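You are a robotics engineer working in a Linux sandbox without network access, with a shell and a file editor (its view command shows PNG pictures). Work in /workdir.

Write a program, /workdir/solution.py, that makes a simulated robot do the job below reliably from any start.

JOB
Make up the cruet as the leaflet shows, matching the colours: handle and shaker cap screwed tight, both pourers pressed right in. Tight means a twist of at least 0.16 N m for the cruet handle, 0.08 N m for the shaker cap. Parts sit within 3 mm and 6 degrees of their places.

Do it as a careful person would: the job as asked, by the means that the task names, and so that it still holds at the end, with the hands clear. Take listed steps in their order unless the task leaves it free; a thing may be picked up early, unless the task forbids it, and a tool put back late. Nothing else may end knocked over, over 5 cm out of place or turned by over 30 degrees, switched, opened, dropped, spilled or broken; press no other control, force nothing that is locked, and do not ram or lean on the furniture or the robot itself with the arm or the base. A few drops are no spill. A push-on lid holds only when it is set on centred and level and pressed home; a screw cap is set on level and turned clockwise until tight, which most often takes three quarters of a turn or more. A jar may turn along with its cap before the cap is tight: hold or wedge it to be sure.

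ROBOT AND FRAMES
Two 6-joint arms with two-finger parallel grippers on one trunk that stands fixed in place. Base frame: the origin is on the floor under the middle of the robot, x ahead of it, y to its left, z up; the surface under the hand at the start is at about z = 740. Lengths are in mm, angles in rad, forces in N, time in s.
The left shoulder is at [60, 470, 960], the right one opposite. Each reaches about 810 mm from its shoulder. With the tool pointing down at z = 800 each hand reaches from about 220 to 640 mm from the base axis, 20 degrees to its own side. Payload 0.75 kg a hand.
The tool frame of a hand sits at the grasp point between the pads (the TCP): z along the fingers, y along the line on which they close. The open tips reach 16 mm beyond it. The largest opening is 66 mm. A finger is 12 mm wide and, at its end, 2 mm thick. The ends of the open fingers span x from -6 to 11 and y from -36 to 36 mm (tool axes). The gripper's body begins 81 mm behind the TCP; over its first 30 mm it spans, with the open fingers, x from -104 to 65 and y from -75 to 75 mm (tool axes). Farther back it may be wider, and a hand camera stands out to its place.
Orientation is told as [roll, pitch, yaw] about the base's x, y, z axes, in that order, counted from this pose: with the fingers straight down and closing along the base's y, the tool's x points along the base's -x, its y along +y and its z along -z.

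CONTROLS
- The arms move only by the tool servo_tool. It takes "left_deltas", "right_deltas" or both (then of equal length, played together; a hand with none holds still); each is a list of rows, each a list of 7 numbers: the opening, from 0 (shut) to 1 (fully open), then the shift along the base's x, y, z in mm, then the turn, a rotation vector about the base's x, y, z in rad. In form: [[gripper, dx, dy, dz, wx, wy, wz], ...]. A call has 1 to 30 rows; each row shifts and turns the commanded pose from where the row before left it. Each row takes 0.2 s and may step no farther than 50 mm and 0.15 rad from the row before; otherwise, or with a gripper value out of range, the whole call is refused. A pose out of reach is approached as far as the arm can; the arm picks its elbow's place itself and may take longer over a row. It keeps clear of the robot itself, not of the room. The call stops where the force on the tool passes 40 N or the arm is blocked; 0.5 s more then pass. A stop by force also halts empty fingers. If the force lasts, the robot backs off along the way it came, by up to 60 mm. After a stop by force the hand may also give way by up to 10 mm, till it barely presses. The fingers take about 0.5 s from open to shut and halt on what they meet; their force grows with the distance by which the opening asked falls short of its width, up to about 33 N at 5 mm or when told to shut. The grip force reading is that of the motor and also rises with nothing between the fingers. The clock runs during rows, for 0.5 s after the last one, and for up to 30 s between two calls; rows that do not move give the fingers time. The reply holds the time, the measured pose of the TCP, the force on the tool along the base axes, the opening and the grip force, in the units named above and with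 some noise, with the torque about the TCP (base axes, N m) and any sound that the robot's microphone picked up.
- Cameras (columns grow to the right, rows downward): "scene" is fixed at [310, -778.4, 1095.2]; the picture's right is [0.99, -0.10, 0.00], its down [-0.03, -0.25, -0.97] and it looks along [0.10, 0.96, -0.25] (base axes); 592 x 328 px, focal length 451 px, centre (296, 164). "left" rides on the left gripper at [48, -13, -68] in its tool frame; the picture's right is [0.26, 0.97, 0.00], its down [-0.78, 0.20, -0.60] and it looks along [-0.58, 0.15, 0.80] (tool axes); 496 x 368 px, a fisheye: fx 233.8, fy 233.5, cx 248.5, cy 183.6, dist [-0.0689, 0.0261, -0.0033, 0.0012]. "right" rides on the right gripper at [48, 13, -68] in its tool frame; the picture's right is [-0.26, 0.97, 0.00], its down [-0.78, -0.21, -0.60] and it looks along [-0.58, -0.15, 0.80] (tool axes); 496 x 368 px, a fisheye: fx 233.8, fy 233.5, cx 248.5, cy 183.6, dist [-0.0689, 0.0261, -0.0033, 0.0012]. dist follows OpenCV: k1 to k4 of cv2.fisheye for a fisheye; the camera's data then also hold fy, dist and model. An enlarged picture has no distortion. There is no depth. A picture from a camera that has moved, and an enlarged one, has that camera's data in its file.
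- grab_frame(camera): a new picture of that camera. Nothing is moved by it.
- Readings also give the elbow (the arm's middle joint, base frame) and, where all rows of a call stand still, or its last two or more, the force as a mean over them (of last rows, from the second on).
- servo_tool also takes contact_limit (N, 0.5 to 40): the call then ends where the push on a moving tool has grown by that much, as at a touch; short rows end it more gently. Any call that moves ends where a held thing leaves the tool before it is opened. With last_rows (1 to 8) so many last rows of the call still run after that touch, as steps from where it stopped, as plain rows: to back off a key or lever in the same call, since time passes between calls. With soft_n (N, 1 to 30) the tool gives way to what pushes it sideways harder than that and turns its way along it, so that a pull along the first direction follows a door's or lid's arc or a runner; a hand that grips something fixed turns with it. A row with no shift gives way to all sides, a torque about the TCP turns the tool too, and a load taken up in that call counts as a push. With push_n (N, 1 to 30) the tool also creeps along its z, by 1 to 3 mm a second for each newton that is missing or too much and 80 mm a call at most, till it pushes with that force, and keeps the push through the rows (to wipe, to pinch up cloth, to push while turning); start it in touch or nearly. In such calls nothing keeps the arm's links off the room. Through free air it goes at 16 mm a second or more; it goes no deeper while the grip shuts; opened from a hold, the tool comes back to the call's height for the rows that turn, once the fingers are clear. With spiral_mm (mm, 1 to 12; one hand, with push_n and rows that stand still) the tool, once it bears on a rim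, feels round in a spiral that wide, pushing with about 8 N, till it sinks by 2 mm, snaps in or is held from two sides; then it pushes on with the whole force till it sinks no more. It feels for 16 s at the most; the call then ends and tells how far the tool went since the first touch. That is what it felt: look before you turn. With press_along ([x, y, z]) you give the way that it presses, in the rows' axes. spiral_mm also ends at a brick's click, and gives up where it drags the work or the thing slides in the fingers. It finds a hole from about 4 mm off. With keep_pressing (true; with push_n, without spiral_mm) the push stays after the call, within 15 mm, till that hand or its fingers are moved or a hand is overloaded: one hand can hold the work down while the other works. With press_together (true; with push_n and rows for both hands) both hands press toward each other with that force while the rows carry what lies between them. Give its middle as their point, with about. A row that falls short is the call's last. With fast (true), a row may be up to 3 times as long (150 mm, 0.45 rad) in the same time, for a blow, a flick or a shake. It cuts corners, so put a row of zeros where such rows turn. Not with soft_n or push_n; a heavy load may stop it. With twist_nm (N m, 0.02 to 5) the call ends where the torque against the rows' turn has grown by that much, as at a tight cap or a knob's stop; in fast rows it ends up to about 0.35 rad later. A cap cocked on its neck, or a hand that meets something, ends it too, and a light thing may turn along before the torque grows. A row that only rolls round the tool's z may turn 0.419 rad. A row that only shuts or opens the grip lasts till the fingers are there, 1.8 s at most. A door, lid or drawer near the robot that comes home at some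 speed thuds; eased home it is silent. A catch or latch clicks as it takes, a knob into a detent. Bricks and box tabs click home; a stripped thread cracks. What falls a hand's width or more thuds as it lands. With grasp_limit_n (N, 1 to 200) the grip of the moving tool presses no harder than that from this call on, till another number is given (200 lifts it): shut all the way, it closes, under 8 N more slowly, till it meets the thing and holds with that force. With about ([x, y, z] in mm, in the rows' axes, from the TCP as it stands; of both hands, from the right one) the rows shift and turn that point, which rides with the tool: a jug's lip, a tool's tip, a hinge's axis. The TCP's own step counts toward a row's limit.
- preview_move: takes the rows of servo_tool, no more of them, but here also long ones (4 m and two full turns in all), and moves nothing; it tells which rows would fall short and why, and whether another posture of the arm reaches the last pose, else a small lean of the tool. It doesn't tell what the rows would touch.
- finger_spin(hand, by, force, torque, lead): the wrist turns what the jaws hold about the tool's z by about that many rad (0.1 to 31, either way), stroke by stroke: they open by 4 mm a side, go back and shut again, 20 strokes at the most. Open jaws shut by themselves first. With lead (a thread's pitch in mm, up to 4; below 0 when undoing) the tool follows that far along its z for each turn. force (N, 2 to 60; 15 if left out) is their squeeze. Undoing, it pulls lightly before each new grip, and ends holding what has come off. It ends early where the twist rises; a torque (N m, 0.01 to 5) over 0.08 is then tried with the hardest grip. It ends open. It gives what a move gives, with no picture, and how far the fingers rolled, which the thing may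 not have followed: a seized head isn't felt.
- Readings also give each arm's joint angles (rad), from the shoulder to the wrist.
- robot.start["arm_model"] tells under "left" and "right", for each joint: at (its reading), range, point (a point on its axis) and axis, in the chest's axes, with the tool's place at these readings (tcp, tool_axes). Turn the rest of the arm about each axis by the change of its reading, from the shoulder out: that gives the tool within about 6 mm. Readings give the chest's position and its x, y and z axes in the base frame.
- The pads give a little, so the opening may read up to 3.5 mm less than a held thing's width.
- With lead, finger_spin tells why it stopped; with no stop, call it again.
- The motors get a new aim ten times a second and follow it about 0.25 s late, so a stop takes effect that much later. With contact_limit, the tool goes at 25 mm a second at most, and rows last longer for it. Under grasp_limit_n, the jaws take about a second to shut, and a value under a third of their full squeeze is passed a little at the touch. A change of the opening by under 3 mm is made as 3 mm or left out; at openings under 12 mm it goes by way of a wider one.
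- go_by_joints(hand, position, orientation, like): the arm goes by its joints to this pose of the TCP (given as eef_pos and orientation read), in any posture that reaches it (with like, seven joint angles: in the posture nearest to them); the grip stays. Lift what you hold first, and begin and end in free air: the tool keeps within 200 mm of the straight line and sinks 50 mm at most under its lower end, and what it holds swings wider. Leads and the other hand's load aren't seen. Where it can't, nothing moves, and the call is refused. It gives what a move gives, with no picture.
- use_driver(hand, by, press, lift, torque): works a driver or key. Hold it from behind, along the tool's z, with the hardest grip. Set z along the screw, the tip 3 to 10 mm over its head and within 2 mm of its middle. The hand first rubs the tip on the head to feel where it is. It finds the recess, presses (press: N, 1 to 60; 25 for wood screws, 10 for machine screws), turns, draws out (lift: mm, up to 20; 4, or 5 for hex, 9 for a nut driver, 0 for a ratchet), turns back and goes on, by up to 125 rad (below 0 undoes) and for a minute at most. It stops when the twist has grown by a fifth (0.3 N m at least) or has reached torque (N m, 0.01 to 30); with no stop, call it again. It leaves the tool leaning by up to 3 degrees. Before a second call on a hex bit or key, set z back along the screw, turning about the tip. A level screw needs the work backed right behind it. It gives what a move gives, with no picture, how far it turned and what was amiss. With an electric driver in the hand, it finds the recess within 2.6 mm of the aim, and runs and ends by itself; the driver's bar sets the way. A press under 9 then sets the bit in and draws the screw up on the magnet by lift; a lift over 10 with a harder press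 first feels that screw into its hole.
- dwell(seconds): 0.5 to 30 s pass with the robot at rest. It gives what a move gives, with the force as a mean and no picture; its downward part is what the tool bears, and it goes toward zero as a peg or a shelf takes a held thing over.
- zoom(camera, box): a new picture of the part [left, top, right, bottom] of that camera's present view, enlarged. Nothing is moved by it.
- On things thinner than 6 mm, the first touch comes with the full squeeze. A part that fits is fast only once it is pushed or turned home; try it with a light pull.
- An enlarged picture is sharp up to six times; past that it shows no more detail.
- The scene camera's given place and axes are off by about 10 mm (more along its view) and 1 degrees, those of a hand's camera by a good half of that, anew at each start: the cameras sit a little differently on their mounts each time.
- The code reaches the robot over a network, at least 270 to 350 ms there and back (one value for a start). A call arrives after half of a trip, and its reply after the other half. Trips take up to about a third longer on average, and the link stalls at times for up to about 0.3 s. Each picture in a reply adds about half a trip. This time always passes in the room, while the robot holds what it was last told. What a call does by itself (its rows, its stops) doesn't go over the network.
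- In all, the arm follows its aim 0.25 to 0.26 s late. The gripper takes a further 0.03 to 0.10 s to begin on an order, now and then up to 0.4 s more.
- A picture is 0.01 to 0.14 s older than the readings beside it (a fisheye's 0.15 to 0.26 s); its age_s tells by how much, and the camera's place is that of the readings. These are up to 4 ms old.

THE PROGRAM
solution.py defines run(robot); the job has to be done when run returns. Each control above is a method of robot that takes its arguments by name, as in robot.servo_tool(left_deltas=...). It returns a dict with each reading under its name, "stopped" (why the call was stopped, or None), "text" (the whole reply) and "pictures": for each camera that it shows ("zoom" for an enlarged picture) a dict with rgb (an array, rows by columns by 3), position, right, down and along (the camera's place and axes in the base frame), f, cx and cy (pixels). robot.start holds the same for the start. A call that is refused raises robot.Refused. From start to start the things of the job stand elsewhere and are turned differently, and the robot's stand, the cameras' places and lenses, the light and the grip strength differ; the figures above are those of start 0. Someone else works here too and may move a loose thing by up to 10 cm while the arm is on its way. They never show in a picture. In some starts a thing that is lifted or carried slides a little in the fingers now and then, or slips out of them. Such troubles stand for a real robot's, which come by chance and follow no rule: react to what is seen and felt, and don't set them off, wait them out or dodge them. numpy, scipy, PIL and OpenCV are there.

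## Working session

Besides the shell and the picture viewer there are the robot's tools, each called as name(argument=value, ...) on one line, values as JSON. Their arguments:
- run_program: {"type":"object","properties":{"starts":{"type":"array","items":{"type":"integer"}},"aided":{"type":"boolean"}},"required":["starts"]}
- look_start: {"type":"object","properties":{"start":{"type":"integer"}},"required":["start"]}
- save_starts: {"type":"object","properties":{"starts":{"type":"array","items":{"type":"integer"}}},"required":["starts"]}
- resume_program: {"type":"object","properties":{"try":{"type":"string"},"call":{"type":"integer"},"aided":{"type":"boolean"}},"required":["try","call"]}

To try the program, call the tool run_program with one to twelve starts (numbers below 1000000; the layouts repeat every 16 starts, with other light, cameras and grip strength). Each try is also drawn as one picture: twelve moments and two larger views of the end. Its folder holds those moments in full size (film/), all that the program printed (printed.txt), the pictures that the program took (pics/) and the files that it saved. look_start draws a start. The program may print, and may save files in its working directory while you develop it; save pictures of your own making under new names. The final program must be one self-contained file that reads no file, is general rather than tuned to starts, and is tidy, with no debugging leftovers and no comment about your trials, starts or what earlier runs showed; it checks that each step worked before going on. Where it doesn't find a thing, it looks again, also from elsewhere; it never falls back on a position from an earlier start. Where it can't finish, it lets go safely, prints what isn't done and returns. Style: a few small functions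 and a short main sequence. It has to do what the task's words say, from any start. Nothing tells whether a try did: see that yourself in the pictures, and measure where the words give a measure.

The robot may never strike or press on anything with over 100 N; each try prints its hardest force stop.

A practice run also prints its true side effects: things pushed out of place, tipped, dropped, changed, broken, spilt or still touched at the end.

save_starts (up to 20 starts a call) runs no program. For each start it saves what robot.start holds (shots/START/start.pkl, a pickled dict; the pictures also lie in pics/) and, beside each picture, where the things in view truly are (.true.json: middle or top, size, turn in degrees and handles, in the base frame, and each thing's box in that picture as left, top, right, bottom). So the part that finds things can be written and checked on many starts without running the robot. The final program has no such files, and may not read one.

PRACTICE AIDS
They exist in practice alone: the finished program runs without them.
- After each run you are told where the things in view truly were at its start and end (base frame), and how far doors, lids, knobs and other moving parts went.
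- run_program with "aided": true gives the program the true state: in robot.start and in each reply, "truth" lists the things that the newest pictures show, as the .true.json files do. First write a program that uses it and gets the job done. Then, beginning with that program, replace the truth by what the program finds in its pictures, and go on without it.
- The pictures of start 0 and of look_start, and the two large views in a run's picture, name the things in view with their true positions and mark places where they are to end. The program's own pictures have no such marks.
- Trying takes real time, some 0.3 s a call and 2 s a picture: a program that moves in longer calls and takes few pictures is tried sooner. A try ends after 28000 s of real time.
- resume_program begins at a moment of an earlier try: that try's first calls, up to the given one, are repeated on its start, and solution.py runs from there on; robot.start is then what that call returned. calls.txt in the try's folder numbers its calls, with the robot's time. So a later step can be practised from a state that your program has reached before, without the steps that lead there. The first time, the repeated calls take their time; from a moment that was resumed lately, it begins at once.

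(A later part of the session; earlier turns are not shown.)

```bash
cd /workdir; ls; wc -l src/*.py; cat build.py; cat m1.py; cat dev_tail.py
```

```text
an1.py
an10.py
an11.py
an12.py
an13.py
an14.py
an15.py
an2.py
an3.py
an4.py
an5.py
an6.py
an7.py
an8.py
an9.py
build.py
cal.pkl
dev0.py
dev_tail.py
devlib.py
kin.py
m1.py
m2.py
meas.py
mont.py
pics
runs
shots
solution.py
src
src_old1
src_old2
start0
t1.py
t10.py
t11.py
t12.py
t13.py
t2.py
t3.py
t4.py
t5.py
t6.py
t7.pkl
t7.py
t8.py
t9.py
truth.py
v
   89 src/a_geom.py
  106 src/b_belief.py
  237 src/c_shapes.py
  301 src/d_vision.py
  136 src/e_arm.py
  188 src/f_plan.py
  286 src/g_steps.py
 1343 total
import glob,sys
s=''.join(open(f).read() for f in sorted(glob.glob('/workdir/src/[a-y]_*.py')))
s+=open('/workdir/dev_tail.py').read()+open(sys.argv[1]).read()
open('/workdir/solution.py','w').write(s);compile(s,'s','exec')
def main():
    take_stock()
    MARK('stock')
    for thing in SEATS:
        insist(thing)
        MARK('done ' + thing.name)
    for arm in ARMS: park(arm)
def run(robot):
    START(robot)
    GUARD(main)

# ================= development only
import pickle, os, time
np.set_printoptions(linewidth=200, suppress=True)
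DEV = dict(calls=0, pic=0, truth={}, t=0)
NAMES = {'stand': 'cruet stand', 'parts block': 'cruet parts block', 'handle': 'cruet handle'}
say = print
def print(*a): say(*a, file=open('log.txt', 'a'))
def DEBUG(*a): print(*a)
def TRUE(*names):
    ARMS[0].robot.grab_frame(camera='scene'); T = DEV['truth']
    return ' '.join('%s %s y%d t%d' % (n[:5], np.int32(T[n]['centre']), T[n]['yaw'], T[n]['tilt']) for n in names)
class Spy:
    def __init__(s, r): s.r, s.start, s.Refused = r, r.start, r.Refused
    def __getattr__(s, name):
        def f(**k):
            DEV['calls'] += 1
            out = getattr(s.r, name)(**k)
            DEV['t'] = out.get('t', DEV['t']); DEV['last'] = out
            for t in out.get('truth') or []: DEV['truth'][t['name']] = t
            for line in out['text'].split('\n'):
                if any(w in line.lower() for w in ('sound', 'heard', 'microph', 'click', 'thud', 'crack')): print('  !!', DEV['calls'], line[:200])
            if out.get('stopped'): print('  STOP', DEV['calls'], out['stopped'])
            return out
        return f
def REPORT(what, *things):
    T = DEV['truth']
    if not T or not STAND.parent: return
    off = STAND.centre() - T['cruet stand']['centre']
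    for t in things or known(STAND):
        d = T.get(NAMES.get(t.name, t.name))
        mid = carry(t.pose(), 31 * Z[None])[0] if 'pourer' in t.name else t.centre()
        if d: print('  #', what, t.name[:7], 'err', (mid - off - d['centre']).round(1), 'tilt', np.degrees(np.arccos(t.pose()[2, 2].clip(-1, 1))).round(1), d['tilt'], 'true', *np.int32(d['centre']), 'yaw', int(d['yaw']))
NOTES = []
def TRACE(*a): open('trace.txt', 'a').write(' '.join(map(str, (DEV['calls'],) + a)) + '\n')
def NOTE(t, scale, found): NOTES.append('%s%s %s' % (t.name[:7].replace(' ', ''), '' if scale == 1 else '*%d' % scale, '/'.join('%.2f' % q for q in found)))
def SHOW(pics, things):
    print('  look', DEV['calls'], ' '.join(NOTES)); NOTES.clear()
    for k, pic in enumerate(pics):
        im = cv2.resize((255 * (pic.shot['rgb'] / 255) ** .7).astype(np.uint8), None, fx=2, fy=2, interpolation=cv2.INTER_CUBIC)
        for t in things:
            u, n, f = pic.outline(t)
            if len(u):
                g, s = pic.edges(u, n, 1.5)
                for a, b, c in zip(u, g, s): cv2.circle(im, tuple((a * 2).astype(int)), 1, (255, 255, 0) if abs(b) < .8 and c > .4 else (255, 0, 255), -1)
        cv2.imwrite('look%03d_%d.jpg' % (DEV['calls'], k), im[..., ::-1])
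def objects(): return [BELIEF, FLOOR, ROOM, *THINGS] + [g for t in THINGS for g in t.grips] + [o for a in ARMS for o in (a, a.hand, a.camera, a.fingers)]
def STATE(room=True):
    O = objects()
    return [{k: (('ref', O.index(v)) if any(v is o for o in O) else v) for k, v in o.__dict__.items() if k not in ('robot', 'reply', 'pieces', 'bulk', 'rests', 'skin', 'grips', 'tools', 'width', 'waist', 'pinch', 'hub') and not (k == 'opening' and isinstance(o, Grip)) and (room or k != 'clutter')} for o in O]
def SETSTATE(state):
    O = objects()
    for o, d in zip(O, state):
        o.__dict__.update({k: (O[v[1]] if isinstance(v, tuple) and v[:1] == ('ref',) else v) for k, v in d.items()})
    for a in ARMS: a.fingers.pieces = fingers(a.gap)
def MARK(name):
    pickle.dump((STATE(), DEV['calls'], DEV['truth']), open('mark%03d.pkl' % DEV['calls'], 'wb'))
    print('MARK', name, 'call', DEV['calls'], 't', DEV['t'])
def SNAP(pics, things):
    pickle.dump((STATE(False), [(ARMS.index(p.arm), p.q, p.shot) for p in pics], [THINGS.index(t) for t in things], DEV['truth']), open('snap%03d.pkl' % DEV['calls'], 'wb'))
def RESTORE(path):
    state, DEV['calls'], DEV['truth'] = pickle.load(open(path, 'rb')); SETSTATE(state)
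    for a in ARMS: a.read()
def START(robot, path=None):
    robot = Spy(robot)
    if path and 'left' not in robot.start.get('pictures', {}) or path and 'right' not in robot.start['pictures']:
        robot.start = dict(robot.start, pictures=pickle.load(open('/workdir/shots/0/start.pkl', 'rb'))['pictures'])
    ARMS[:] = [Arm(robot, 'left', 1), Arm(robot, 'right', -1)]
    if path: RESTORE(path)
    return robot
def ALERT(thing, trouble):
    say('!', DEV['calls'], thing.name, ':', trouble); MARK('trouble')
def GUARD(f):
    import traceback
    t0 = time.time()
    try: f()
    except Exception as e:
        print(traceback.format_exc()); say('FAILED', DEV['calls'], repr(e), traceback.extract_tb(e.__traceback__)[-1][1:3])
    say('real', int(time.time() - t0), 'cpu', int(time.process_time()))
```

```bash
cd /workdir; cat src/a_geom.py src/b_belief.py src/c_shapes.py
```

```text
"""Makes up the cruet in the leaflet's order.

The hand cameras find the parts by colour and outline. One filter keeps the parts' poses together with
the arms' and cameras' errors, so every picture also calibrates the robot. Lengths are in mm.
"""
import itertools

import cv2
import numpy as np
from numpy.linalg import inv, norm
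from scipy.ndimage import distance_transform_edt, map_coordinates
from scipy.spatial import ConvexHull
from scipy.spatial.distance import cdist
from scipy.spatial.transform import Rotation

X, Y, Z = np.eye(3)
TABLE = 740.0
RANDOM = np.random.default_rng(0)


class Trouble(Exception):
    """A step did not work."""


# ---------------------------------------------------------------- poses (4x4, alone or in stacks)

def pose(turn=(0, 0, 0), at=(0, 0, 0)):
    turn, at = np.broadcast_arrays(np.asarray(turn, float), np.asarray(at, float))
    T = np.zeros(turn.shape[:-1] + (4, 4))
    T[..., :3, :3] = Rotation.from_rotvec(turn.reshape(-1, 3).copy()).as_matrix().reshape(turn.shape + (3,))
    T[..., :3, 3], T[..., 3, 3] = at, 1
    return T


def about(axis, angle):
    return pose(np.multiply.outer(angle, axis))


def shift(at):
    return pose(at=at)


def carry(T, points):
    return points @ T[..., :3, :3].swapaxes(-1, -2) + T[..., None, :3, 3]


def difference(A, B):
    """The shift and the turn that lead from pose A to pose B."""
    return np.r_[B[:3, 3] - A[:3, 3], Rotation.from_matrix(B[:3, :3] @ A[:3, :3].T).as_rotvec()]


def twists(T):
    """Small shifts and turns in the axes of T, as twists about the base's origin."""
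    R = T[:3, :3]
    return np.block([[R, np.cross(T[:3, 3], R.T).T], [0 * R, R]])


DOWN = about(Y, np.pi)

# ---------------------------------------------------------------- the arm's geometry

AXES = np.array([Z, Y, Y, Z, Y, Z])
LINKS = shift([[0, 0, 0], [59.55, 0, 300], [0, 0, 300], [0, 0, 0], [0, 0, 0], [0, 0, 199.8]])
LOWEST = np.array([-3.05, -1.81, 0.5, -3.05, 0.2, -3.05])
HIGHEST = np.array([3.05, 1.22, 3.10, 3.05, 2.19, 3.05])


def chain(shoulder, q):
    """The poses of the six joints and of the tool."""
    T, frames = shift(shoulder), []
    for i in range(6):
        frames.append(T @ about(AXES[i], q[..., i]))
        T = frames[-1] @ LINKS[i]
    return frames + [T]


def joints_for(shoulder, T):
    """Joint angles for tool poses; nan where out of reach."""
    w = T[..., :3, 3] - 199.8 * T[..., :3, 2] - shoulder
    upper, fore, crook = np.hypot(59.55, 300), 300, np.arctan2(59.55, 300)
    cosine = ((w ** 2).sum(-1) - upper ** 2 - fore ** 2) / (2 * upper * fore)
    bend = np.arccos(np.clip(cosine, -1, 1))
    heading = np.arctan2(w[..., 1], w[..., 0])
    lean = (np.arctan2(norm(w[..., :2], axis=-1), w[..., 2])
            - np.arctan2(fore * np.sin(bend), upper + fore * np.cos(bend)))
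    M = about(Y, -lean - bend) @ about(Z, -heading) @ T
    q = np.stack([heading, lean - crook, bend + crook, np.arctan2(M[..., 1, 2], M[..., 0, 2]),
                  np.arccos(np.clip(M[..., 2, 2], -1, 1)), np.arctan2(M[..., 2, 1], -M[..., 2, 0])], -1)
    return np.where((np.abs(cosine) < 1)[..., None], q, np.nan)

# ---------------------------------------------------------------- what is known, and how well

class Belief:
    """All uncertain numbers and their covariance."""

    def __init__(self):
        self.x, self.cov = np.zeros(0), np.zeros((0, 0))

    def add(self, spread):
        part = slice(len(self.x), len(self.x) + 6)
        self.x, self.cov = np.pad(self.x, (0, 6)), np.pad(self.cov, (0, 6))
        self.loosen(part, spread)
        return part

    def loosen(self, part, spread, keep=1.0):
        self.x[part] *= keep
        self.cov[part] *= np.reshape(keep, (-1, 1))
        self.cov[:, part] *= keep
        self.cov[part, part] += np.diag(np.square(spread))

    def learn(self, H, miss, spread):
        gain = self.cov @ H.T @ inv(H @ self.cov @ H.T + np.diag(np.square(spread)))
        self.x, self.cov = self.x + gain @ miss, self.cov - gain @ H @ self.cov


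BELIEF = Belief()


def loose(along, up=None, tilt=0.0, spin=0.0):
    return np.array([along, along, along if up is None else up, tilt, tilt, spin])


class Frame:
    """A pose on a parent frame, uncertain in the parent's axes; it turns about its point `hub`."""
    hub = np.zeros(3)

    def __init__(self, parent=None, local=np.eye(4), spread=loose(0)):
        self.parent, self.local, self.part = parent, local, BELIEF.add(spread)

    def base(self):
        return self.parent.pose() if self.parent else np.eye(4)

    def pose(self):
        x, at = BELIEF.x[self.part], carry(self.local, self.hub[None])[0]
        return self.base() @ pose(x[3:], at + x[:3]) @ shift(-at) @ self.local

    def pivot(self):
        return twists(self.base() @ shift(carry(self.local, self.hub[None])[0] + BELIEF.x[self.part][:3]))

    def sway(self):
        """How the pose moves with each number of the belief."""
        J = self.parent.sway() if self.parent else np.zeros((6, len(BELIEF.x)))
        J[:, self.part] += self.pivot()
        return J

    def put(self, parent, T, spread):
        """Begins anew at the pose T."""
        self.parent, self.local = parent, inv(parent.pose()) @ T
        BELIEF.loosen(self.part, spread, keep=0)

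    def attach(self, parent, spread):
        """Rides on another parent from now on."""
        T, J = self.pose(), self.sway() - parent.sway()
        self.parent, self.local = parent, inv(parent.pose()) @ T
        BELIEF.x[self.part] = 0
        G = np.eye(len(BELIEF.x))
        G[self.part] = inv(self.pivot()) @ J
        BELIEF.cov = G @ BELIEF.cov @ G.T
        BELIEF.loosen(self.part, spread)


FLOOR = Frame(None, shift(TABLE * Z), loose(0, 3))


class Hand:
    """The tool's frame: the joint readings with their fixed errors and their changing play."""
    PLAY = np.array([2, 2, 2.5, 3, 3, 3]) / 1000

    def __init__(self, shoulder):
        self.shoulder, self.q = shoulder, np.zeros(6)
        self.offset, self.play = BELIEF.add([0.03] * 6), BELIEF.add(self.PLAY)

    def read(self, q):
        keep = np.exp(-0.02 - 3 * np.abs(q - self.q).max())
        BELIEF.loosen(self.play, self.PLAY * np.sqrt(1 - keep ** 2), keep)
        self.q = q

    def error(self):
        return BELIEF.x[self.offset] + BELIEF.x[self.play]

    def pose(self):
        return chain(self.shoulder, self.q + self.error())[-1]

    def screws(self):
        frames = chain(self.shoulder, self.q + self.error())
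        return np.transpose([twists(T)[:, 3:] @ axis for T, axis in zip(frames, AXES)])

    def jacobian(self):
        """The TCP's shift and turn for each joint."""
        return twists(shift(-self.pose()[:3, 3])) @ self.screws()

    def sway(self):
        J = np.zeros((6, len(BELIEF.x)))
        J[:, self.offset] = J[:, self.play] = self.screws()
        return J

# ---------------------------------------------------------------- shapes

SPINS = about(Z, np.radians(np.arange(0, 360, 10)))  # grasps differ by their spin about a thing's axis
TILTS = np.radians(np.arange(-150, 151, 5))  # and by their tilt from it


def strew(corners, step):
    """Points along the lines between pairs of corners, and the line of each."""
    run = corners[:, 1] - corners[:, 0]
    count = np.ceil(norm(run, axis=1) / step).astype(int)
    line = np.repeat(np.arange(len(run)), count)
    share = np.concatenate([(np.arange(n) + 0.5) / n for n in count])
    return corners[line, 0] + run[line] * share[:, None], line


def ring_points(r, z, angle):
    return np.stack(np.broadcast_arrays(r * np.cos(angle), r * np.sin(angle), z), -1)


class Lathe:
    """A turned piece of one colour. Its profile of (radius, height) runs anticlockwise."""

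    def __init__(self, colour, profile, at=(0, 0, 0), stretch=1):
        self.colour, self.profile = colour, np.array(profile, float)
        self.place = shift(at) @ np.diag([stretch, 1, 1, 1])
        sides = np.stack([self.profile, np.roll(self.profile, -1, 0)], 1)
        run = sides[:, 1] - sides[:, 0]
        self.normal = run[:, ::-1] * [1, -1] / norm(run, axis=1)[:, None]
        self.marks, self.side = strew(sides, 2.5)
        angle = np.arange(24) * np.pi / 12
        self.corners = carry(self.place, ring_points(*self.profile.T[..., None], angle).reshape(-1, 3))

        width, height = (2 * self.profile.max(0) + [100, 200]).astype(int)
        inside = cv2.fillPoly(np.zeros((height, width), np.uint8), [np.int32(2 * self.profile + [0, 100])], 1)
        self.table = (distance_transform_edt(1 - inside) - distance_transform_edt(inside) + inside) / 2

        area = self.marks[:, 0] * (self.normal[self.side] > -0.5).all(1)
        some = np.searchsorted(np.cumsum(area) / area.sum(), (np.arange(24) + 0.5) / 24)
        angle = 2.4 * np.arange(24)
        self.spots = carry(self.place, ring_points(*self.marks[some].T, angle))
        self.spot_normals = ring_points(*self.normal[self.side[some]].T, angle)

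    def distance(self, points):
        p = carry(inv(self.place), points)
        where = [2 * p[..., 2] + 100, 2 * np.hypot(p[..., 0], p[..., 1])]
        return map_coordinates(self.table, where, order=1, mode="nearest")

    def outline(self, eye):
        """Points on the rims and flanks that show as edges from the eye, and their directions."""
        e = (inv(self.place) @ np.r_[eye, 1])[:3]
        far, toward = np.hypot(*e[:2]), np.arctan2(e[1], e[0])
        (r, z), (nr, nz) = self.profile.T, self.normal.T
        angle = np.linspace(0, 2 * np.pi, int(16 + 1.2 * r.max()), endpoint=False)
        facing = np.outer(nr, far * np.cos(angle)) + (nz * (e[2] - z) - nr * r)[:, None] > 0
        sharp = (self.normal * np.roll(self.normal, 1, 0)).sum(1) < 0.6
        i, k = np.nonzero(((facing != np.roll(facing, 1, 0)) | facing & sharp[:, None]) & (r > 0)[:, None])
        points, along = [ring_points(r[i], z[i], toward + angle[k])], [ring_points(1, 0, toward + angle[k] + np.pi / 2)]
        (r, z), (nr, nz) = self.marks.T, self.normal[self.side].T
        cosine = (nr * r - nz * (e[2] - z)) / (nr * far + 1e-9)
        i = (np.abs(cosine) < 1) & (nr > 0.1)
        for angle in toward + np.outer([1, -1], np.arccos(cosine[i])):
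            points.append(ring_points(r[i], z[i], angle))
            along.append(ring_points(-nz[i], nr[i], angle))
        return carry(self.place, np.vstack(points)), np.vstack(along) @ self.place[:3, :3].T


class Hull:
    """A convex piece of one colour, with the lines that show as edges."""

    def __init__(self, colour, corners, lines):
        self.colour, self.corners, self.lines = colour, np.array(corners, float), np.array(lines, float)
        self.planes = np.unique(ConvexHull(self.corners).equations.round(5), axis=0)
        self.spots = np.linspace(0.9, -0.9, 6)[:, None, None] * (self.corners - self.corners.mean(0))
        self.spots = (self.spots + self.corners.mean(0)).reshape(-1, 3)
        self.spot_normals = 0 * self.spots

    def distance(self, points):
        return (points @ self.planes[:, :3].T + self.planes[:, 3]).max(-1)

    def outline(self, eye):
        points, line = strew(self.lines, 3)
        run = self.lines[line, 1] - self.lines[line, 0]
        return points, run / norm(run, axis=1)[:, None]


def box(colour, x, y, z):
    corners = np.array(list(itertools.product((-x / 2, x / 2), (-y / 2, y / 2), (0, z))))
    return Hull(colour, corners, [(a, b) for a, b in itertools.combinations(corners, 2) if (a != b).sum() == 1])


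def turned(colour, *flank, at=(0, 0, 0), stretch=1):
    return Lathe(colour, [(0, flank[0][1]), *flank, (0, flank[-1][1])], at, stretch)


def ring(colour, x, y, outer):
    return Lathe(colour, [(outer - 3, 0), (outer, 0), (outer, 18), (outer - 2.5, 18)], (x, y, 14))


def bottle(colour):
    return [turned(colour, (24, 0), (24, 38)), turned("white", (24, 38), (24, 54)),
            turned(colour, (24, 54), (24, 68), (12.5, 88), (12.5, 106), (7.5, 106), (7, 88))]


def pourer(colour):
    return [turned("black", (7, 0), (7, 15)), turned(colour, (11.5, 15), (11.5, 26), (8.5, 28)),
            turned("steel", (3.5, 28), (3.5, 45)), turned(None, (3.5, 45), (11, 60), (10, 63))]


def fingers(gap):
    blade = [(-1, 0, 16), (8, 0, 16), (-1, 2, 16), (8, 2, 16), (-23, 6, -45), (-23, 28, -45), (20, 26, -40), (19, 6, -45)]
    root = [(-23, 6, -45), (-23, 28, -45), (20, 23, -32), (30, 29, -40), (30, 29, -55), (18, 7, -56),
            *itertools.product((-21, 21), (9, 28), [-81])]
    lines = [[(6.78, 0.08, 15.63), (0.36, -0.09, 15.34)], [(-1.52, 0.18, 14.69), (-23.08, 6.15, -45.58)],
             [(8.2, 2.19, 16.78), (18.1, 22.32, -31.14)], [(17.02, 7.47, -56.18), (6.2, 7.13, -56.26)],
             [(7.76, 4.63, -28.71), (9.43, 5.79, -38.16)]]
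    return [Hull("black", *[(np.array(points) + gap / 2 * Y) * [1, side, 1] for points in piece])
            for side in (1, -1) for piece in ((blade, lines[:3]), (root, lines[3:]))]


class Grip:
    """A waist of a thing: its height and width, how far the fingertips reach past it, how wide they open."""

    def __init__(self, height, width, past, spare):
        self.waist, self.width, self.opening = height * Z, width, width + spare
        self.pinch = np.array([3.5, 0, 16 - past])
        self.tools = SPINS @ (shift(self.waist) @ about(Y, TILTS) @ DOWN @ shift(-self.pinch))[:, None]


class Thing(Frame):
    """A rigid thing made of pieces; one with no colour only takes up room. It has no parent until it is found.

    rests: the ways it may be found, each (pose over the table, height of its clearest features, step of
    the headings to try); grips: where it may be taken, the first being the one to seat it by."""

    def __init__(self, name, pieces, rests=(), *grips):
        super().__init__()
        self.name, self.rests, self.grips = name, rests, [Grip(*grip) for grip in grips]
        self.bulk, self.pieces = pieces, [piece for piece in pieces if piece.colour]
        self.hub = grips[0][0] * Z if grips else self.hub
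        corners = np.vstack([piece.corners for piece in pieces])
        self.middle = (corners.min(0) + corners.max(0)) / 2
        self.size = norm(corners - self.middle, axis=1).max()
        self.skin = np.vstack([corners[::3]] + [piece.spots for piece in pieces])

    def centre(self):
        return carry(self.pose(), self.middle[None])[0]

    def distance(self, points):
        points = carry(inv(self.pose()), points)
        found = norm(points - self.middle, axis=-1) - self.size
        near = found < 70
        found[near] = np.min([piece.distance(points[near]) for piece in self.bulk], 0)
        return found

    def hides(self, eye, points):
        """Which of the points lie behind this thing, seen from the eye."""
        back = inv(self.pose())
        eye, points = carry(back, eye[None])[0], carry(back, points)
        length = norm(points - eye, axis=1)
        ray, hidden = (points - eye) / length[:, None], np.zeros(len(points), bool)
        for piece in self.pieces:
            middle = (piece.corners.min(0) + piece.corners.max(0)) / 2
            size, near = norm(piece.corners - middle, axis=1).max() + 2, ray @ (middle - eye)
            i = ~hidden & (norm(middle - eye) ** 2 - near ** 2 < size ** 2) & (near - size < length)
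            if i.any():
                steps = np.clip(near[i, None] + np.linspace(-size, size, 50), 0, length[i, None])
                depth = piece.distance(eye + ray[i, None] * steps[..., None]).min(1)
                hidden[i] = depth < (1 if self.name == "fingers" else -0.8)
        return hidden


class Balls:
    """An arm's room, as balls."""

    def __init__(self, centres, radii):
        self.centres, self.radii = centres, radii

    def distance(self, points):
        return (cdist(points.reshape(-1, 3), self.centres) - self.radii).min(1).reshape(points.shape[:-1])

    def hides(self, eye, points):
        rays, centres = points - eye, self.centres - eye
        share = np.clip(rays @ centres.T / (rays ** 2).sum(1)[:, None], 0, 1)
        return (norm(rays[:, None] * share[..., None] - centres, axis=2) < self.radii).any(1)


def standing(features, foot=0, step=360):
    return shift(foot * Z), features, step


def lying(foot, step, rise=0.0):
    return shift(foot * Z) @ about(Y, np.pi / 2 - rise), foot + 3, step


STAND = Thing("stand", [turned("wood", (78, 0), (80, 2.5), (80, 11.5), (79.5, 13), (77.5, 14), stretch=95 / 80),
                        ring("red", 58, 0, 28), ring("green", -58, 0, 28), ring("white", 0, -50, 22),
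                        ring("black", 0, 50, 20), turned("steel", (9, 14), (9, 18), (3, 18), (3, 32))],
              [standing(23, step=10)])
BLOCK = Thing("parts block", [box("pine", 170, 50, 23)], [standing(23, step=5)])
OIL, VINEGAR = [Thing(name, bottle(colour), [standing(75), lying(24, 10)], (100, 25, 6, 14))
                for name, colour in (("oil bottle", "green"), ("vinegar bottle", "red"))]
SHAKER = Thing("salt shaker", [turned("white", (18, 0), (18, 46), (14.7, 46), (14.7, 54), (11.3, 54), (11.3, 5))],
               [standing(52), lying(18, 12)], (39, 36, 6, 14))
CAP = Thing("shaker cap", [turned("steel", (18.5, 0), (18.5, 12), (12, 14.5), (1, 15))], [standing(11)], (11, 37, 6, 14))
PEPPER = Thing("pepper pot", [turned("black", (16, 0), (16, 51.5), (11.5, 58))],
               [standing(52), lying(16, 12)], (44, 32, 6, 14))
HANDLE = Thing("handle", [turned("steel", (7.5, 0), (7.5, 18), (5, 23), (5, 135)),
                          turned("wood", (11, 135), (15.7, 141), (15.7, 156.5), (11, 162))],
               [standing(155, foot=5), lying(7.5, 5, rise=0.055)], (151, 31, 6, 14))
GREEN_POURER, RED_POURER = [Thing(colour + " pourer", pourer(colour), [standing(33, foot=8), lying(11.5, 12)],
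                                  (22, 23, 3.5, 11), (7, 14, 4, 9), (37, 7, 4, 9)) for colour in ("green", "red")]
THINGS = [STAND, BLOCK, OIL, VINEGAR, SHAKER, CAP, PEPPER, HANDLE, GREEN_POURER, RED_POURER]
FITTINGS = [HANDLE, GREEN_POURER, RED_POURER]
ARMS = []


def known(*but):
    return [thing for thing in THINGS if thing.parent and thing not in but]


# where each part belongs: on what, where on it, how far it sinks in, and how much of that takes a turn or a push
SEATS = {HANDLE: (STAND, (0, 0, 18), 14, 5), PEPPER: (STAND, (0, 50, 14), 18, 0),
         OIL: (STAND, (-58, 0, 14), 18, 0), VINEGAR: (STAND, (58, 0, 14), 18, 0),
         GREEN_POURER: (OIL, (0, 0, 91), 15, 6), RED_POURER: (VINEGAR, (0, 0, 91), 15, 6),
         SHAKER: (STAND, (0, -50, 14), 18, 0), CAP: (SHAKER, (0, 0, 46), 8, 3.5)}


def seat(thing):
    base, at = SEATS[thing][:2]
    return base.pose() @ shift(at)


def off_seat(thing):
    """How far the thing is beside its seat, above it, and askew."""
    T = inv(seat(thing)) @ thing.pose()
    return norm(T[:2, 3]), T[2, 3], norm(T[:2, 2])
```

```bash
cd /workdir; cat src/d_vision.py src/e_arm.py
```

```text
# ---------------------------------------------------------------- pictures

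# log(red / green), log(blue / green) and log(brightness) against the table's: mean, then spread
COLOURS = {"wood": [(0.3, -0.32, -0.35), (0.1, 0.12, 0.4)],
           "pine": [(0.27, -0.35, 0), (0.08, 0.1, 0.25)],
           "green": [(-0.2, -0.5, -0.5), (0.17, 0.2, 0.5)],
           "red": [(0.65, -0.08, -0.6), (0.22, 0.15, 0.5)],
           "black": [(0.05, -0.03, -0.9), (0.17, 0.15, 0.3)],
           "white": [(0.05, -0.05, 0.1), (0.1, 0.1, 0.4)],
           "steel": [(0.05, -0.05, 0), (0.1, 0.1, 0.6)]}
CELL = 2.0
PLAN = np.stack(np.meshgrid(np.arange(160, 720, CELL), np.arange(-400, 440, CELL), 0), -1)[:, :, 0]


def grain(image):
    """Each pixel's edge as a vector: its length tells how clear, its angle is twice the normal's."""
    dv, du = np.gradient(image, axis=(0, 1))
    uu, uv, vv = [cv2.GaussianBlur((a * b).sum(2), (0, 0), 0.8) for a, b in ((du, du), (du, dv), (dv, dv))]
    return np.dstack([uu - vv, 2 * uv]) / (uu + vv + 0.02 ** 2)[..., None]


def doubled(normals):
    return np.stack([normals[:, 0] ** 2 - normals[:, 1] ** 2, 2 * normals[:, 0] * normals[:, 1]], -1)


def sample(image, pixels):
    p = np.float32(pixels - 0.5).reshape(-1, pixels.shape[-2], 2)
    found = cv2.remap(image, p[..., 0], p[..., 1], cv2.INTER_LINEAR, borderMode=cv2.BORDER_REPLICATE)
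    return found.reshape(pixels.shape[:-1] + image.shape[2:])


def camera_pose(shot):
    axes = np.transpose([shot["right"], shot["down"], shot["along"]])
    return pose(Rotation.from_matrix(axes).as_rotvec(), shot["position"])


class Picture:
    """A picture from an arm's camera, against which things are fitted."""

    def __init__(self, arm, shot):
        self.arm, self.shot, self.q, self.fingers = arm, shot, arm.hand.q, arm.fingers.pieces
        self.T, self.screens = arm.camera.pose(), [arm.fingers, arm.other().balls()]
        rgb = shot["rgb"].astype(np.float32)
        height, width = rgb.shape[:2]
        lit = cv2.circle(np.zeros((height, width), np.uint8), (width // 2, height // 2), width // 2 - 8, 1, -1)
        self.free = np.pad(lit[3:-3, 3:-3], 3) * (1 - self.cover(arm.hand.pose(), self.fingers))

        root = np.sqrt(rgb / 255 + 0.02)
        grey = root.mean(2, keepdims=True)
        self.tint = cv2.GaussianBlur(grey + 2.5 * (root - grey), (0, 0), 0.7)
        self.grain = grain(self.tint)

        log = np.log(cv2.GaussianBlur(rgb, (0, 0), 0.8) + 10)
        tone = np.dstack([log[..., 0] - log[..., 1], log[..., 2] - log[..., 1], log.mean(2)])
        floor = self.project(PLAN[20:-20:8, 20:-20:8] + TABLE * Z)
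        self.tone = tone - np.median(sample(tone, floor)[sample(self.free, floor) > 0.5], 0)
        self.colours = {}

    def recall(self):
        """Sets the arm's readings back to those of this picture."""
        self.arm.hand.read(self.q)
        self.arm.fingers.pieces, self.T = self.fingers, self.arm.camera.pose()

    def project(self, points):
        p = (points - self.T[:3, 3]) @ self.T[:3, :3]
        r = np.hypot(p[..., 0], p[..., 1]) + 1e-9
        angle, c = np.minimum(np.arctan2(r, p[..., 2]), 1.6), self.shot
        scale = angle * np.polyval([*c["dist"][::-1], 1], angle ** 2) / r
        return p[..., :2] * scale[..., None] * [c["f"], c["fy"]] + [c["cx"], c["cy"]]

    def cover(self, T, pieces):
        """The pixels that pieces at the pose T take up."""
        mask = np.zeros(self.shot["rgb"].shape[:2], np.uint8)
        for piece in pieces:
            corners = piece.corners[::1 + len(piece.corners) // 60]
            pixels = self.project(carry(T, np.vstack([piece.corners, *(corners[:, None] + corners) / 2])))
            cv2.fillConvexPoly(mask, cv2.convexHull(np.int32(pixels)), 1)
        return np.float32(cv2.dilate(mask, np.ones((5, 5))))

    def colour(self, name):
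        if name not in self.colours:
            mean, spread = np.float32(COLOURS[name])
            self.colours[name] = np.exp(-0.5 * (((self.tone - mean) / spread) ** 2).sum(2))
        return self.colours[name]

    def flow(self, points):
        """The points' pixels, and how these move with a twist of the thing."""
        pixels = self.project(points)
        slope = np.stack([self.project(points + 0.01 * axis) - pixels for axis in (X, Y, Z)], -1) / 0.01
        return pixels, np.concatenate([slope, np.cross(points[:, None], slope)], -1)

    def in_sight(self, thing, points, screens):
        if thing is self.arm.fingers:
            return np.ones(len(points), bool)
        pixels = self.project(points)
        seen = norm(pixels - [self.shot["cx"], self.shot["cy"]], axis=1) < self.free.shape[1] / 2 - 10
        seen &= (pixels[:, 1] > 4) & (pixels[:, 1] < len(self.free) - 4)
        for screen in self.screens + screens:
            if seen.any():
                seen[seen] = ~screen.hides(self.T[:3, 3], points[seen])
        return seen

    def outline(self, thing):
        """The thing's visible edge points: their pixels, normals and flow."""
        T = thing.pose()
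        eye = (inv(T) @ self.T[:, 3])[:3]
        points, along = map(np.vstack, zip(*[piece.outline(eye) for piece in thing.pieces]))
        points, along = carry(T, points), along @ T[:3, :3].T
        seen = self.in_sight(thing, points, known())
        pixels, flow = self.flow(points[seen])
        normals = np.einsum("kij,kj->ki", flow[..., :3], along[seen])[:, ::-1] * [1, -1]
        return pixels, normals / (norm(normals, axis=1)[:, None] + 1e-9), flow

    def edges(self, pixels, normals, reach):
        """How far along each normal the nearest strong edge lies, and how strong it is."""
        steps = np.arange(-reach - 1, reach + 1.01, 0.5)
        lines = pixels[:, None] + normals[:, None] * steps[:, None]
        tint = sum(sample(self.tint, lines + k * normals[:, None, ::-1] * [1, -1]) for k in (-1.5, 0, 1.5)) / 3
        slope = norm(tint[:, 2:] - tint[:, :-2], axis=2)
        before, here, after, steps = slope[:, :-2], slope[:, 1:-1], slope[:, 2:], steps[2:-2]
        merit = np.sqrt(here) * (here >= after) * (here > before) * np.exp(-(steps / reach) ** 2)
        best = np.arange(len(merit)), merit.argmax(1)
        fine = 0.25 * (before - after)[best] / np.minimum((before - 2 * here + after)[best], -1e-6)
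        return steps[best[1]] + np.clip(fine, -0.5, 0.5), np.clip(here[best] / 0.05, 0, 1) * (merit[best] > 0)

    def spots(self, thing):
        """Visible points on the thing's faces, by colour: pixels and flow."""
        T, found = thing.pose(), []
        for piece in thing.pieces:
            points = carry(T, piece.spots)
            points = points[((self.T[:3, 3] - points) * (piece.spot_normals @ T[:3, :3].T)).sum(1) >= 0]
            points = points[self.in_sight(thing, points, known(thing))]
            if len(points):
                found.append((self.colour(piece.colour), *self.flow(points)))
        return found

    def align(self, thing, pixels, normals, flow):
        """Brings the thing within a pixel or two of its best match among the poses that the belief allows."""
        H = thing.sway() - self.arm.camera.sway()
        sizes, ways = np.linalg.eigh(H @ BELIEF.cov @ H.T)
        sizes = np.sqrt(np.abs(sizes) + 1e-12)
        spots = self.spots(thing)
        few = slice(None, None, 1 + len(pixels) // 150)
        best, spread = np.zeros(6), 1.3 * np.eye(6)
        for _ in range(5):
            wander = np.sqrt((np.einsum("ki,kij->kj", normals, flow @ (ways * sizes) @ spread) ** 2).sum(1).mean())
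            if wander < 0.8:
                break
            tries = best + np.vstack([np.zeros(6), RANDOM.normal(size=(1500, 6))]) @ spread.T
            moves = tries @ (ways * sizes).T
            found = sample(cv2.GaussianBlur(self.grain, (0, 0), 0.5 + wander / 8),
                           pixels[few] + np.tensordot(moves, flow[few], (1, 2)))
            score = (found * doubled(normals[few])).sum(2).mean(1)
            for image, at, spot_flow in spots:
                score += 0.5 * sample(image, at + np.tensordot(moves, spot_flow, (1, 2))).mean(1) / len(spots)
            tries = tries[np.argsort(0.004 * (tries ** 2).sum(1) - score)[:25]]
            best, spread = tries[0], np.linalg.cholesky(np.cov(tries.T) + 1e-9 * np.eye(6))
        BELIEF.x = BELIEF.x + BELIEF.cov @ H.T @ ways @ (best / sizes)

    def fit(self, thing, enough=0.4):
        """Fits the thing's outline; a good fit is taken into the belief.

        Returns the share of the outline that lies on edges, or None where too little of it is in view."""
        before, self.T = BELIEF.x.copy(), self.arm.camera.pose()
        pixels, normals, flow = self.outline(thing)
        if len(pixels) < 25:
            return None
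        self.align(thing, pixels, normals, flow)
        for reach in (3, 2, 1.5):
            self.T = self.arm.camera.pose()
            pixels, normals, flow = self.outline(thing)
            if len(pixels) < 25:
                BELIEF.x = before
                return None
            A, H = np.einsum("ki,kij->kj", normals, flow), thing.sway() - self.arm.camera.sway()
            gaps, strength = self.edges(pixels, normals, reach)
            S = H @ BELIEF.cov @ H.T + self.bias(thing, A, flow, strength)
            miss, wanted = gaps, gaps + A @ H @ (BELIEF.x - before)
            for _ in range(6):
                weight = strength / (1 + (miss / (0.4 * reach)) ** 2) ** 2 * 4 / max(1, len(A) / 50)
                information = A.T @ (A * weight[:, None])
                damping = inv(np.eye(6) + information @ S)
                pull = damping @ A.T @ (weight * wanted)
                miss = wanted - A @ S @ pull
            BELIEF.x = before + BELIEF.cov @ H.T @ pull
        along_edge = (sample(self.grain, pixels + normals * gaps[:, None]) * doubled(normals)).sum(1) > 0.2
        quality = np.mean(np.sqrt(strength) * (np.abs(miss) < 0.8) * along_edge)
        if quality < enough:
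            BELIEF.x = before
        else:
            cov = BELIEF.cov - BELIEF.cov @ H.T @ damping @ information @ H @ BELIEF.cov
            BELIEF.cov = (cov + cov.T) / 2
        self.T = self.arm.camera.pose()
        return quality

    def bias(self, thing, A, flow, strength):
        """The covariance of a fit's error, as a twist: neighbouring edge points share the errors of lens and model."""
        variance = 0.3 ** 2 + 0.25 ** 2 * (flow[..., :3] ** 2).sum((1, 2)) / 2
        trust = strength / variance * 10 / max(len(A), 50)
        back = inv(twists(shift(thing.centre())))
        return inv(A.T @ (A * trust[:, None]) + back.T @ np.diag(loose(4, 4, 0.1, 0.1) ** -2.0) @ back)


# ---------------------------------------------------------------- finding things

def top_view(pictures, height, colours):
    """The pictures laid onto the level plane at that height and averaged: grain and colours."""
    total, count = 0, 0
    for picture in pictures:
        picture.recall()
        points = PLAN + height * Z
        pixels = picture.project(points)
        weight = sample(picture.free, pixels) * (300 / norm(points - picture.T[:3, 3], axis=2)).clip(0, 1) ** 3
        maps = np.dstack([grain(sample(picture.tint, pixels))] + [sample(picture.colour(c), pixels) for c in colours])
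        total, count = total + maps * weight[..., None], count + weight
    return np.float32(total / (count + 0.15)[..., None])


def template(thing, height, colours):
    """The thing's edges and colours near that height, seen from above: points and a weight for each map."""
    T, points, weights = thing.pose(), [], []
    eye = T[:3, 3] + 5000 * Z
    for piece in thing.pieces:
        rim, along = piece.outline(carry(inv(T), eye[None])[0])
        points += [rim, piece.spots]
        weights += [np.pad(-doubled(along @ T[:2, :3].T), ((0, 0), (0, len(colours)))),
                    np.tile(np.r_[0, 0, [c == piece.colour for c in colours]], (len(piece.spots), 1))]
    points, weights = carry(T, np.vstack(points)), np.vstack(weights)
    use = (np.abs(points[:, 2] - height) < 14) & ~(thing.hides(eye, points) & weights[:, :2].any(1))
    points, weights = points[use], weights[use]
    return points, weights / np.r_[[weights[:, :2].any(1).sum()] * 2, weights[:, 2:].sum(0)].clip(1)


def guesses(thing, pictures, rest, height, step):
    """The free places where a thing that rests like this matches the top view best: (score, pose)."""
    colours = sorted({piece.colour for piece in thing.pieces} - {"steel", "white"})
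    rest, height = FLOOR.pose() @ rest, FLOOR.pose()[2, 3] + height
    thing.put(FLOOR, rest, loose(0))
    maps, (points, weights) = top_view(pictures, height, colours), template(thing, height, colours)
    middle = points.mean(0) * [1, 1, 0]
    half = int(norm(points[:, :2] - middle[:2], axis=1).max() / CELL) + 2
    headings, scores = np.radians(np.arange(0, 360, step)), []
    for heading in headings:
        cells = np.round(carry(about(Z, heading), points - middle) / CELL).astype(int) + half
        kernel = np.zeros((2 * half + 1, 2 * half + 1, maps.shape[2]), np.float32)
        spun = np.c_[weights[:, :2] @ about(Z, 2 * heading)[:2, :2].T, weights[:, 2:]]
        np.add.at(kernel, (cells[:, 1], cells[:, 0]), spun)
        match = [cv2.filter2D(maps[..., k], -1, kernel[..., k], borderType=cv2.BORDER_CONSTANT)
                 for k in range(maps.shape[2])]
        scores.append((match[0] + match[1] + 0.1).clip(0)
                      * np.prod([(m + 0.02).clip(0) ** len(colours) ** -0.5 for m in match[2:]], 0))
    best, which = np.max(scores, 0), np.argmax(scores, 0)
    peaks = np.argwhere((best == cv2.dilate(best, np.ones((11, 11)))) & (best > 0.3 * best.max()))
    found = [(best[i, j], shift(PLAN[i, j]) @ about(Z, headings[which[i, j]]) @ shift(-middle) @ rest)
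             for i, j in peaks[np.argsort(-best[tuple(peaks.T)])[:25]]]
    return [(score, T) for score, T in found if possible(thing, T)]


def possible(thing, T):
    """Whether the thing could rest there: inside nothing else, and raised only in the block."""
    if T[2, 2] > 0.9 and T[2, 3] > FLOOR.pose()[2, 3] + 2:
        return BLOCK.parent and BLOCK.distance(T[None, :3, 3])[0] < 0
    return all((other.distance(carry(T, thing.skin)) < -1).mean() < 0.1 for other in known(thing))


def agreement(thing, pictures):
    """Fits the thing to the pictures; returns how well it fits."""
    qualities = []
    for picture in sorted(pictures, key=lambda picture: norm(picture.T[:3, 3] - thing.centre())):
        picture.recall()
        qualities.append(picture.fit(thing))
    qualities = [quality for quality in qualities if quality is not None]
    return sum(qualities) / (len(qualities) + 0.15)


def fit_at(thing, T, pictures):
    """Fits the thing, beginning from about that pose."""
    slack = 0.01 if T[2, 2] > 0.9 else 0.03
    thing.put(FLOOR, T, loose(5 if known(thing) else 20, 20 * slack, slack, 3 / thing.size))
    return agreement(thing, pictures)


def find(thing, pictures):
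    """Searches the pictures for the thing; tells whether it was found."""
    x, cov, trials = BELIEF.x, BELIEF.cov, [(0, None)]
    for rest in thing.rests:
        found = guesses(thing, pictures, *rest)[:4]
        for score, T in found:
            if score > 0.4 * found[0][0] and max(trials, key=lambda trial: trial[0])[0] < 0.62:
                BELIEF.x, BELIEF.cov = x.copy(), cov.copy()
                trials.append((fit_at(thing, T, pictures), T))
        BELIEF.x, BELIEF.cov = x, cov
        quality, T = max(trials, key=lambda trial: trial[0])
        if quality > 0.55:
            break
    DEBUG('find', thing.name, [round(float(t[0]), 2) for t in trials[1:]])
    thing.parent = None
    if quality > 0.36:
        fit_at(thing, T, pictures)
    return quality > 0.36

# ---------------------------------------------------------------- the arms

OPEN = 66.0
FRICTION = np.array([5, 12, 7, 2, 2, 3]) / 1000  # how far each joint trails its aim, in rad
NIMBLE = np.diag(np.array([3, 2, 2, 10, 10, 10]) / 1000) ** 2
SAG = np.array([0, 17, 10, 0, 2, 0]) / 1000
STIFFNESS = np.array([43, 265, 227, 10.4, 37, 10.4]) * 1000  # N mm per rad
BODY = np.array([*itertools.product((-10, 10), np.linspace(-62, 62, 7), [-91], [13]),
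                 (-85, 10, -118, 20), (-85, -10, -118, 20), (-62, 10, -130, 17), (-62, -10, -130, 17),
                 (-35, 0, -125, 18), (56, 13, -77, 15), (35, 13, -84, 9),
                 (0, 0, -120, 27), (0, 0, -150, 32), (0, 0, -180, 38), (0, 0, -205, 38)])
FINGER = np.array([(x, 1 + 0.25 * s, 16 - s, 1 + 0.15 * s) for s in (1, 5, 10, 17, 26, 38, 52, 68, 85)
                   for x in np.linspace(-0.2 * s, 7 + 0.1 * s + 0.1 * s * (50 < s < 70), 3)])


class Arm:
    def __init__(self, robot, name, side):
        self.robot, self.name, self.side, self.reply = robot, name, side, robot.start
        self.hand, self.signs = Hand(np.array([60, 470 * side, 960])), np.array([-side, 1, 1, -side, 1, -side])
        self.fingers = Thing("fingers", fingers(OPEN))
        self.fingers.parent, self.opening, self.grip = self.hand, OPEN, None
        self.read()
        self.mount = inv(self.hand.pose()) @ camera_pose(robot.start["pictures"][name])
        self.camera = Frame(self.hand, self.mount, loose(5, 5, 0.01, 0.01))
        self.aim, self.lean, self.load = self.hand.q - SAG, np.zeros(6), np.zeros(6)

    def other(self):
        return next(arm for arm in ARMS if arm is not self)

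    def held(self):
        return next((thing for thing in THINGS if thing.parent is self.hand), None)

    def told(self, what):
        return np.array(self.reply[f"{self.name}_{what}"])

    def read(self):
        """Takes in the last readings. The tool's place refines the coarser joint readings."""
        self.hand.read(np.delete(self.told("joint angles"), 2) * self.signs)
        miss = self.told("eef_pos") - chain(self.hand.shoulder, self.hand.q)[-1][:3, 3]
        self.hand.q = self.hand.q + np.linalg.pinv(self.hand.jacobian()[:3]) @ miss
        self.gap = float(self.told("finger_gap"))
        self.fingers.pieces = fingers(self.gap)

    def call(self, control, **arguments):
        reply = getattr(self.robot, control)(**arguments)
        for arm in ARMS:
            arm.reply = reply
            arm.read()
        return reply["stopped"]

    def picture(self):
        shot = self.robot.grab_frame(camera=self.name)["pictures"][self.name]
        self.hand.read(self.joints_for(camera_pose(shot) @ inv(self.mount)))
        return Picture(self, shot)

    def joints(self):
        return self.hand.q + self.hand.error()

    def joints_for(self, T):
        return joints_for(self.hand.shoulder, T)

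    def balls(self, q=None, gap=None):
        """The room that hand and forearm take; the farther from the TCP, the more is allowed for error."""
        frames = chain(self.hand.shoulder, self.joints() if q is None else q)
        finger = FINGER + [0, (self.gap if gap is None else gap) / 2, 0, 0]
        hand = np.vstack([finger, finger * [1, -1, 1, 1], BODY * [1, -self.side, 1, 1]])
        forearm = carry(frames[2], np.outer(np.arange(0, 270, 33), Z))
        return Balls(np.concatenate([carry(frames[-1], hand[:, :3]), forearm], -2),
                     np.r_[hand[:, 3] + 0.04 * np.abs(hand[:, 2] - 16).clip(0, 150), [42] * 9])

    def follow(self, path, push=0.0, **limits):
        """Moves through the joint angles, allowing for friction, while pushing down with that force."""
        if np.isnan(path).any():
            raise Trouble("out of reach")
        q, aims = self.joints(), [self.aim]
        for goal in path:
            lean = np.clip(self.lean + (goal - q) / 0.006, -1, 1)
            *joints, tool = chain(self.hand.shoulder, goal)
            load = [np.cross(T[:3, :3] @ axis, (T - tool)[:3, 3])[2] for T, axis in zip(joints, AXES)] / STIFFNESS * push
            aims.append(aims[-1] + goal - q + FRICTION * (lean - self.lean) + load - self.load)
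            q, self.lean, self.load = goal, lean, load
        return self.send(aims[1:], **limits)

    def relax(self):
        """Takes off the push that has built up against what the tool touches."""
        self.lean, self.load = np.zeros(6), np.zeros(6)
        self.send(np.linspace(self.aim, self.hand.q - SAG, 4)[1:])

    def send(self, aims, **limits):
        poses, self.aim, rows = chain(self.hand.shoulder, np.vstack([self.aim, aims]))[-1], aims[-1], []
        for step in map(difference, poses, poses[1:]):
            count = int(max(norm(step[:3]) / 45, norm(step[3:]) / 0.14)) + 1
            rows += [[self.opening / OPEN, *(step / count).tolist()]] * count
        for first in range(0, len(rows), 30):
            stopped = self.call("servo_tool", **{self.name + "_deltas": rows[first:first + 30]}, **limits)
            if stopped:
                self.aim, self.lean, self.load = self.hand.q - SAG, np.zeros(6), np.zeros(6)
                return stopped

    def line(self, T, step=12, **options):
        """Moves the tool straight to the pose."""
        here = self.hand.pose()
        way = difference(here, T)
        count = int(max(norm(way[:3]) / step, norm(way[3:]) / 0.08)) + 1
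        share = np.linspace(0, 1, count + 1)[1:, None]
        poses = pose(share * way[3:], here[:3, 3] + share * way[:3]) @ shift(-here[:3, 3]) @ here
        return self.follow(self.joints_for(poses), **options)

    def glide(self, T, way, point):
        """Brings that point of the tool to its place in the pose, in short steps along the direction `way`.

        Shoulder and elbow stick when they turn back, so side errors are mostly left to the wrist.
        Returns how far it stays short."""
        due = np.inf
        for _ in range(25):
            here = self.hand.pose() @ shift(point)
            miss = difference(here, T @ shift(point))
            short = miss[:3] @ way
            aside = miss - np.r_[short * way, 0, 0, 0]
            TRACE('    glide', round(short, 1), round(due, 1), (aside * [1, 1, 1, 1000, 1000, 1000]).round(1), self.told('contact_force'))
            if short < 0.8 or short - due > 9:
                break
            onward = np.clip(short / 3, min(short, 2), 6)
            due = min(due, short) - onward
            J = twists(shift(-here[:3, 3])) @ self.hand.screws()
            gain = NIMBLE @ J.T @ inv(J @ NIMBLE @ J.T + np.diag(loose(0.3, 0.3, 0.015, 0.015) ** 2))
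            step = np.linalg.solve(J, np.r_[way * onward, 0, 0, 0]) + 0.65 * gain @ aside
            if self.follow(self.joints()[None] + step):
                raise Trouble("the hand met something")
        return short

    def jaws(self, opening, force=200):
        self.opening = float(np.clip(opening, 0, OPEN))
        rows = [[self.opening / OPEN, 0, 0, 0, 0, 0, 0]] * 2
        self.call("servo_tool", **{self.name + "_deltas": rows}, grasp_limit_n=force)
```

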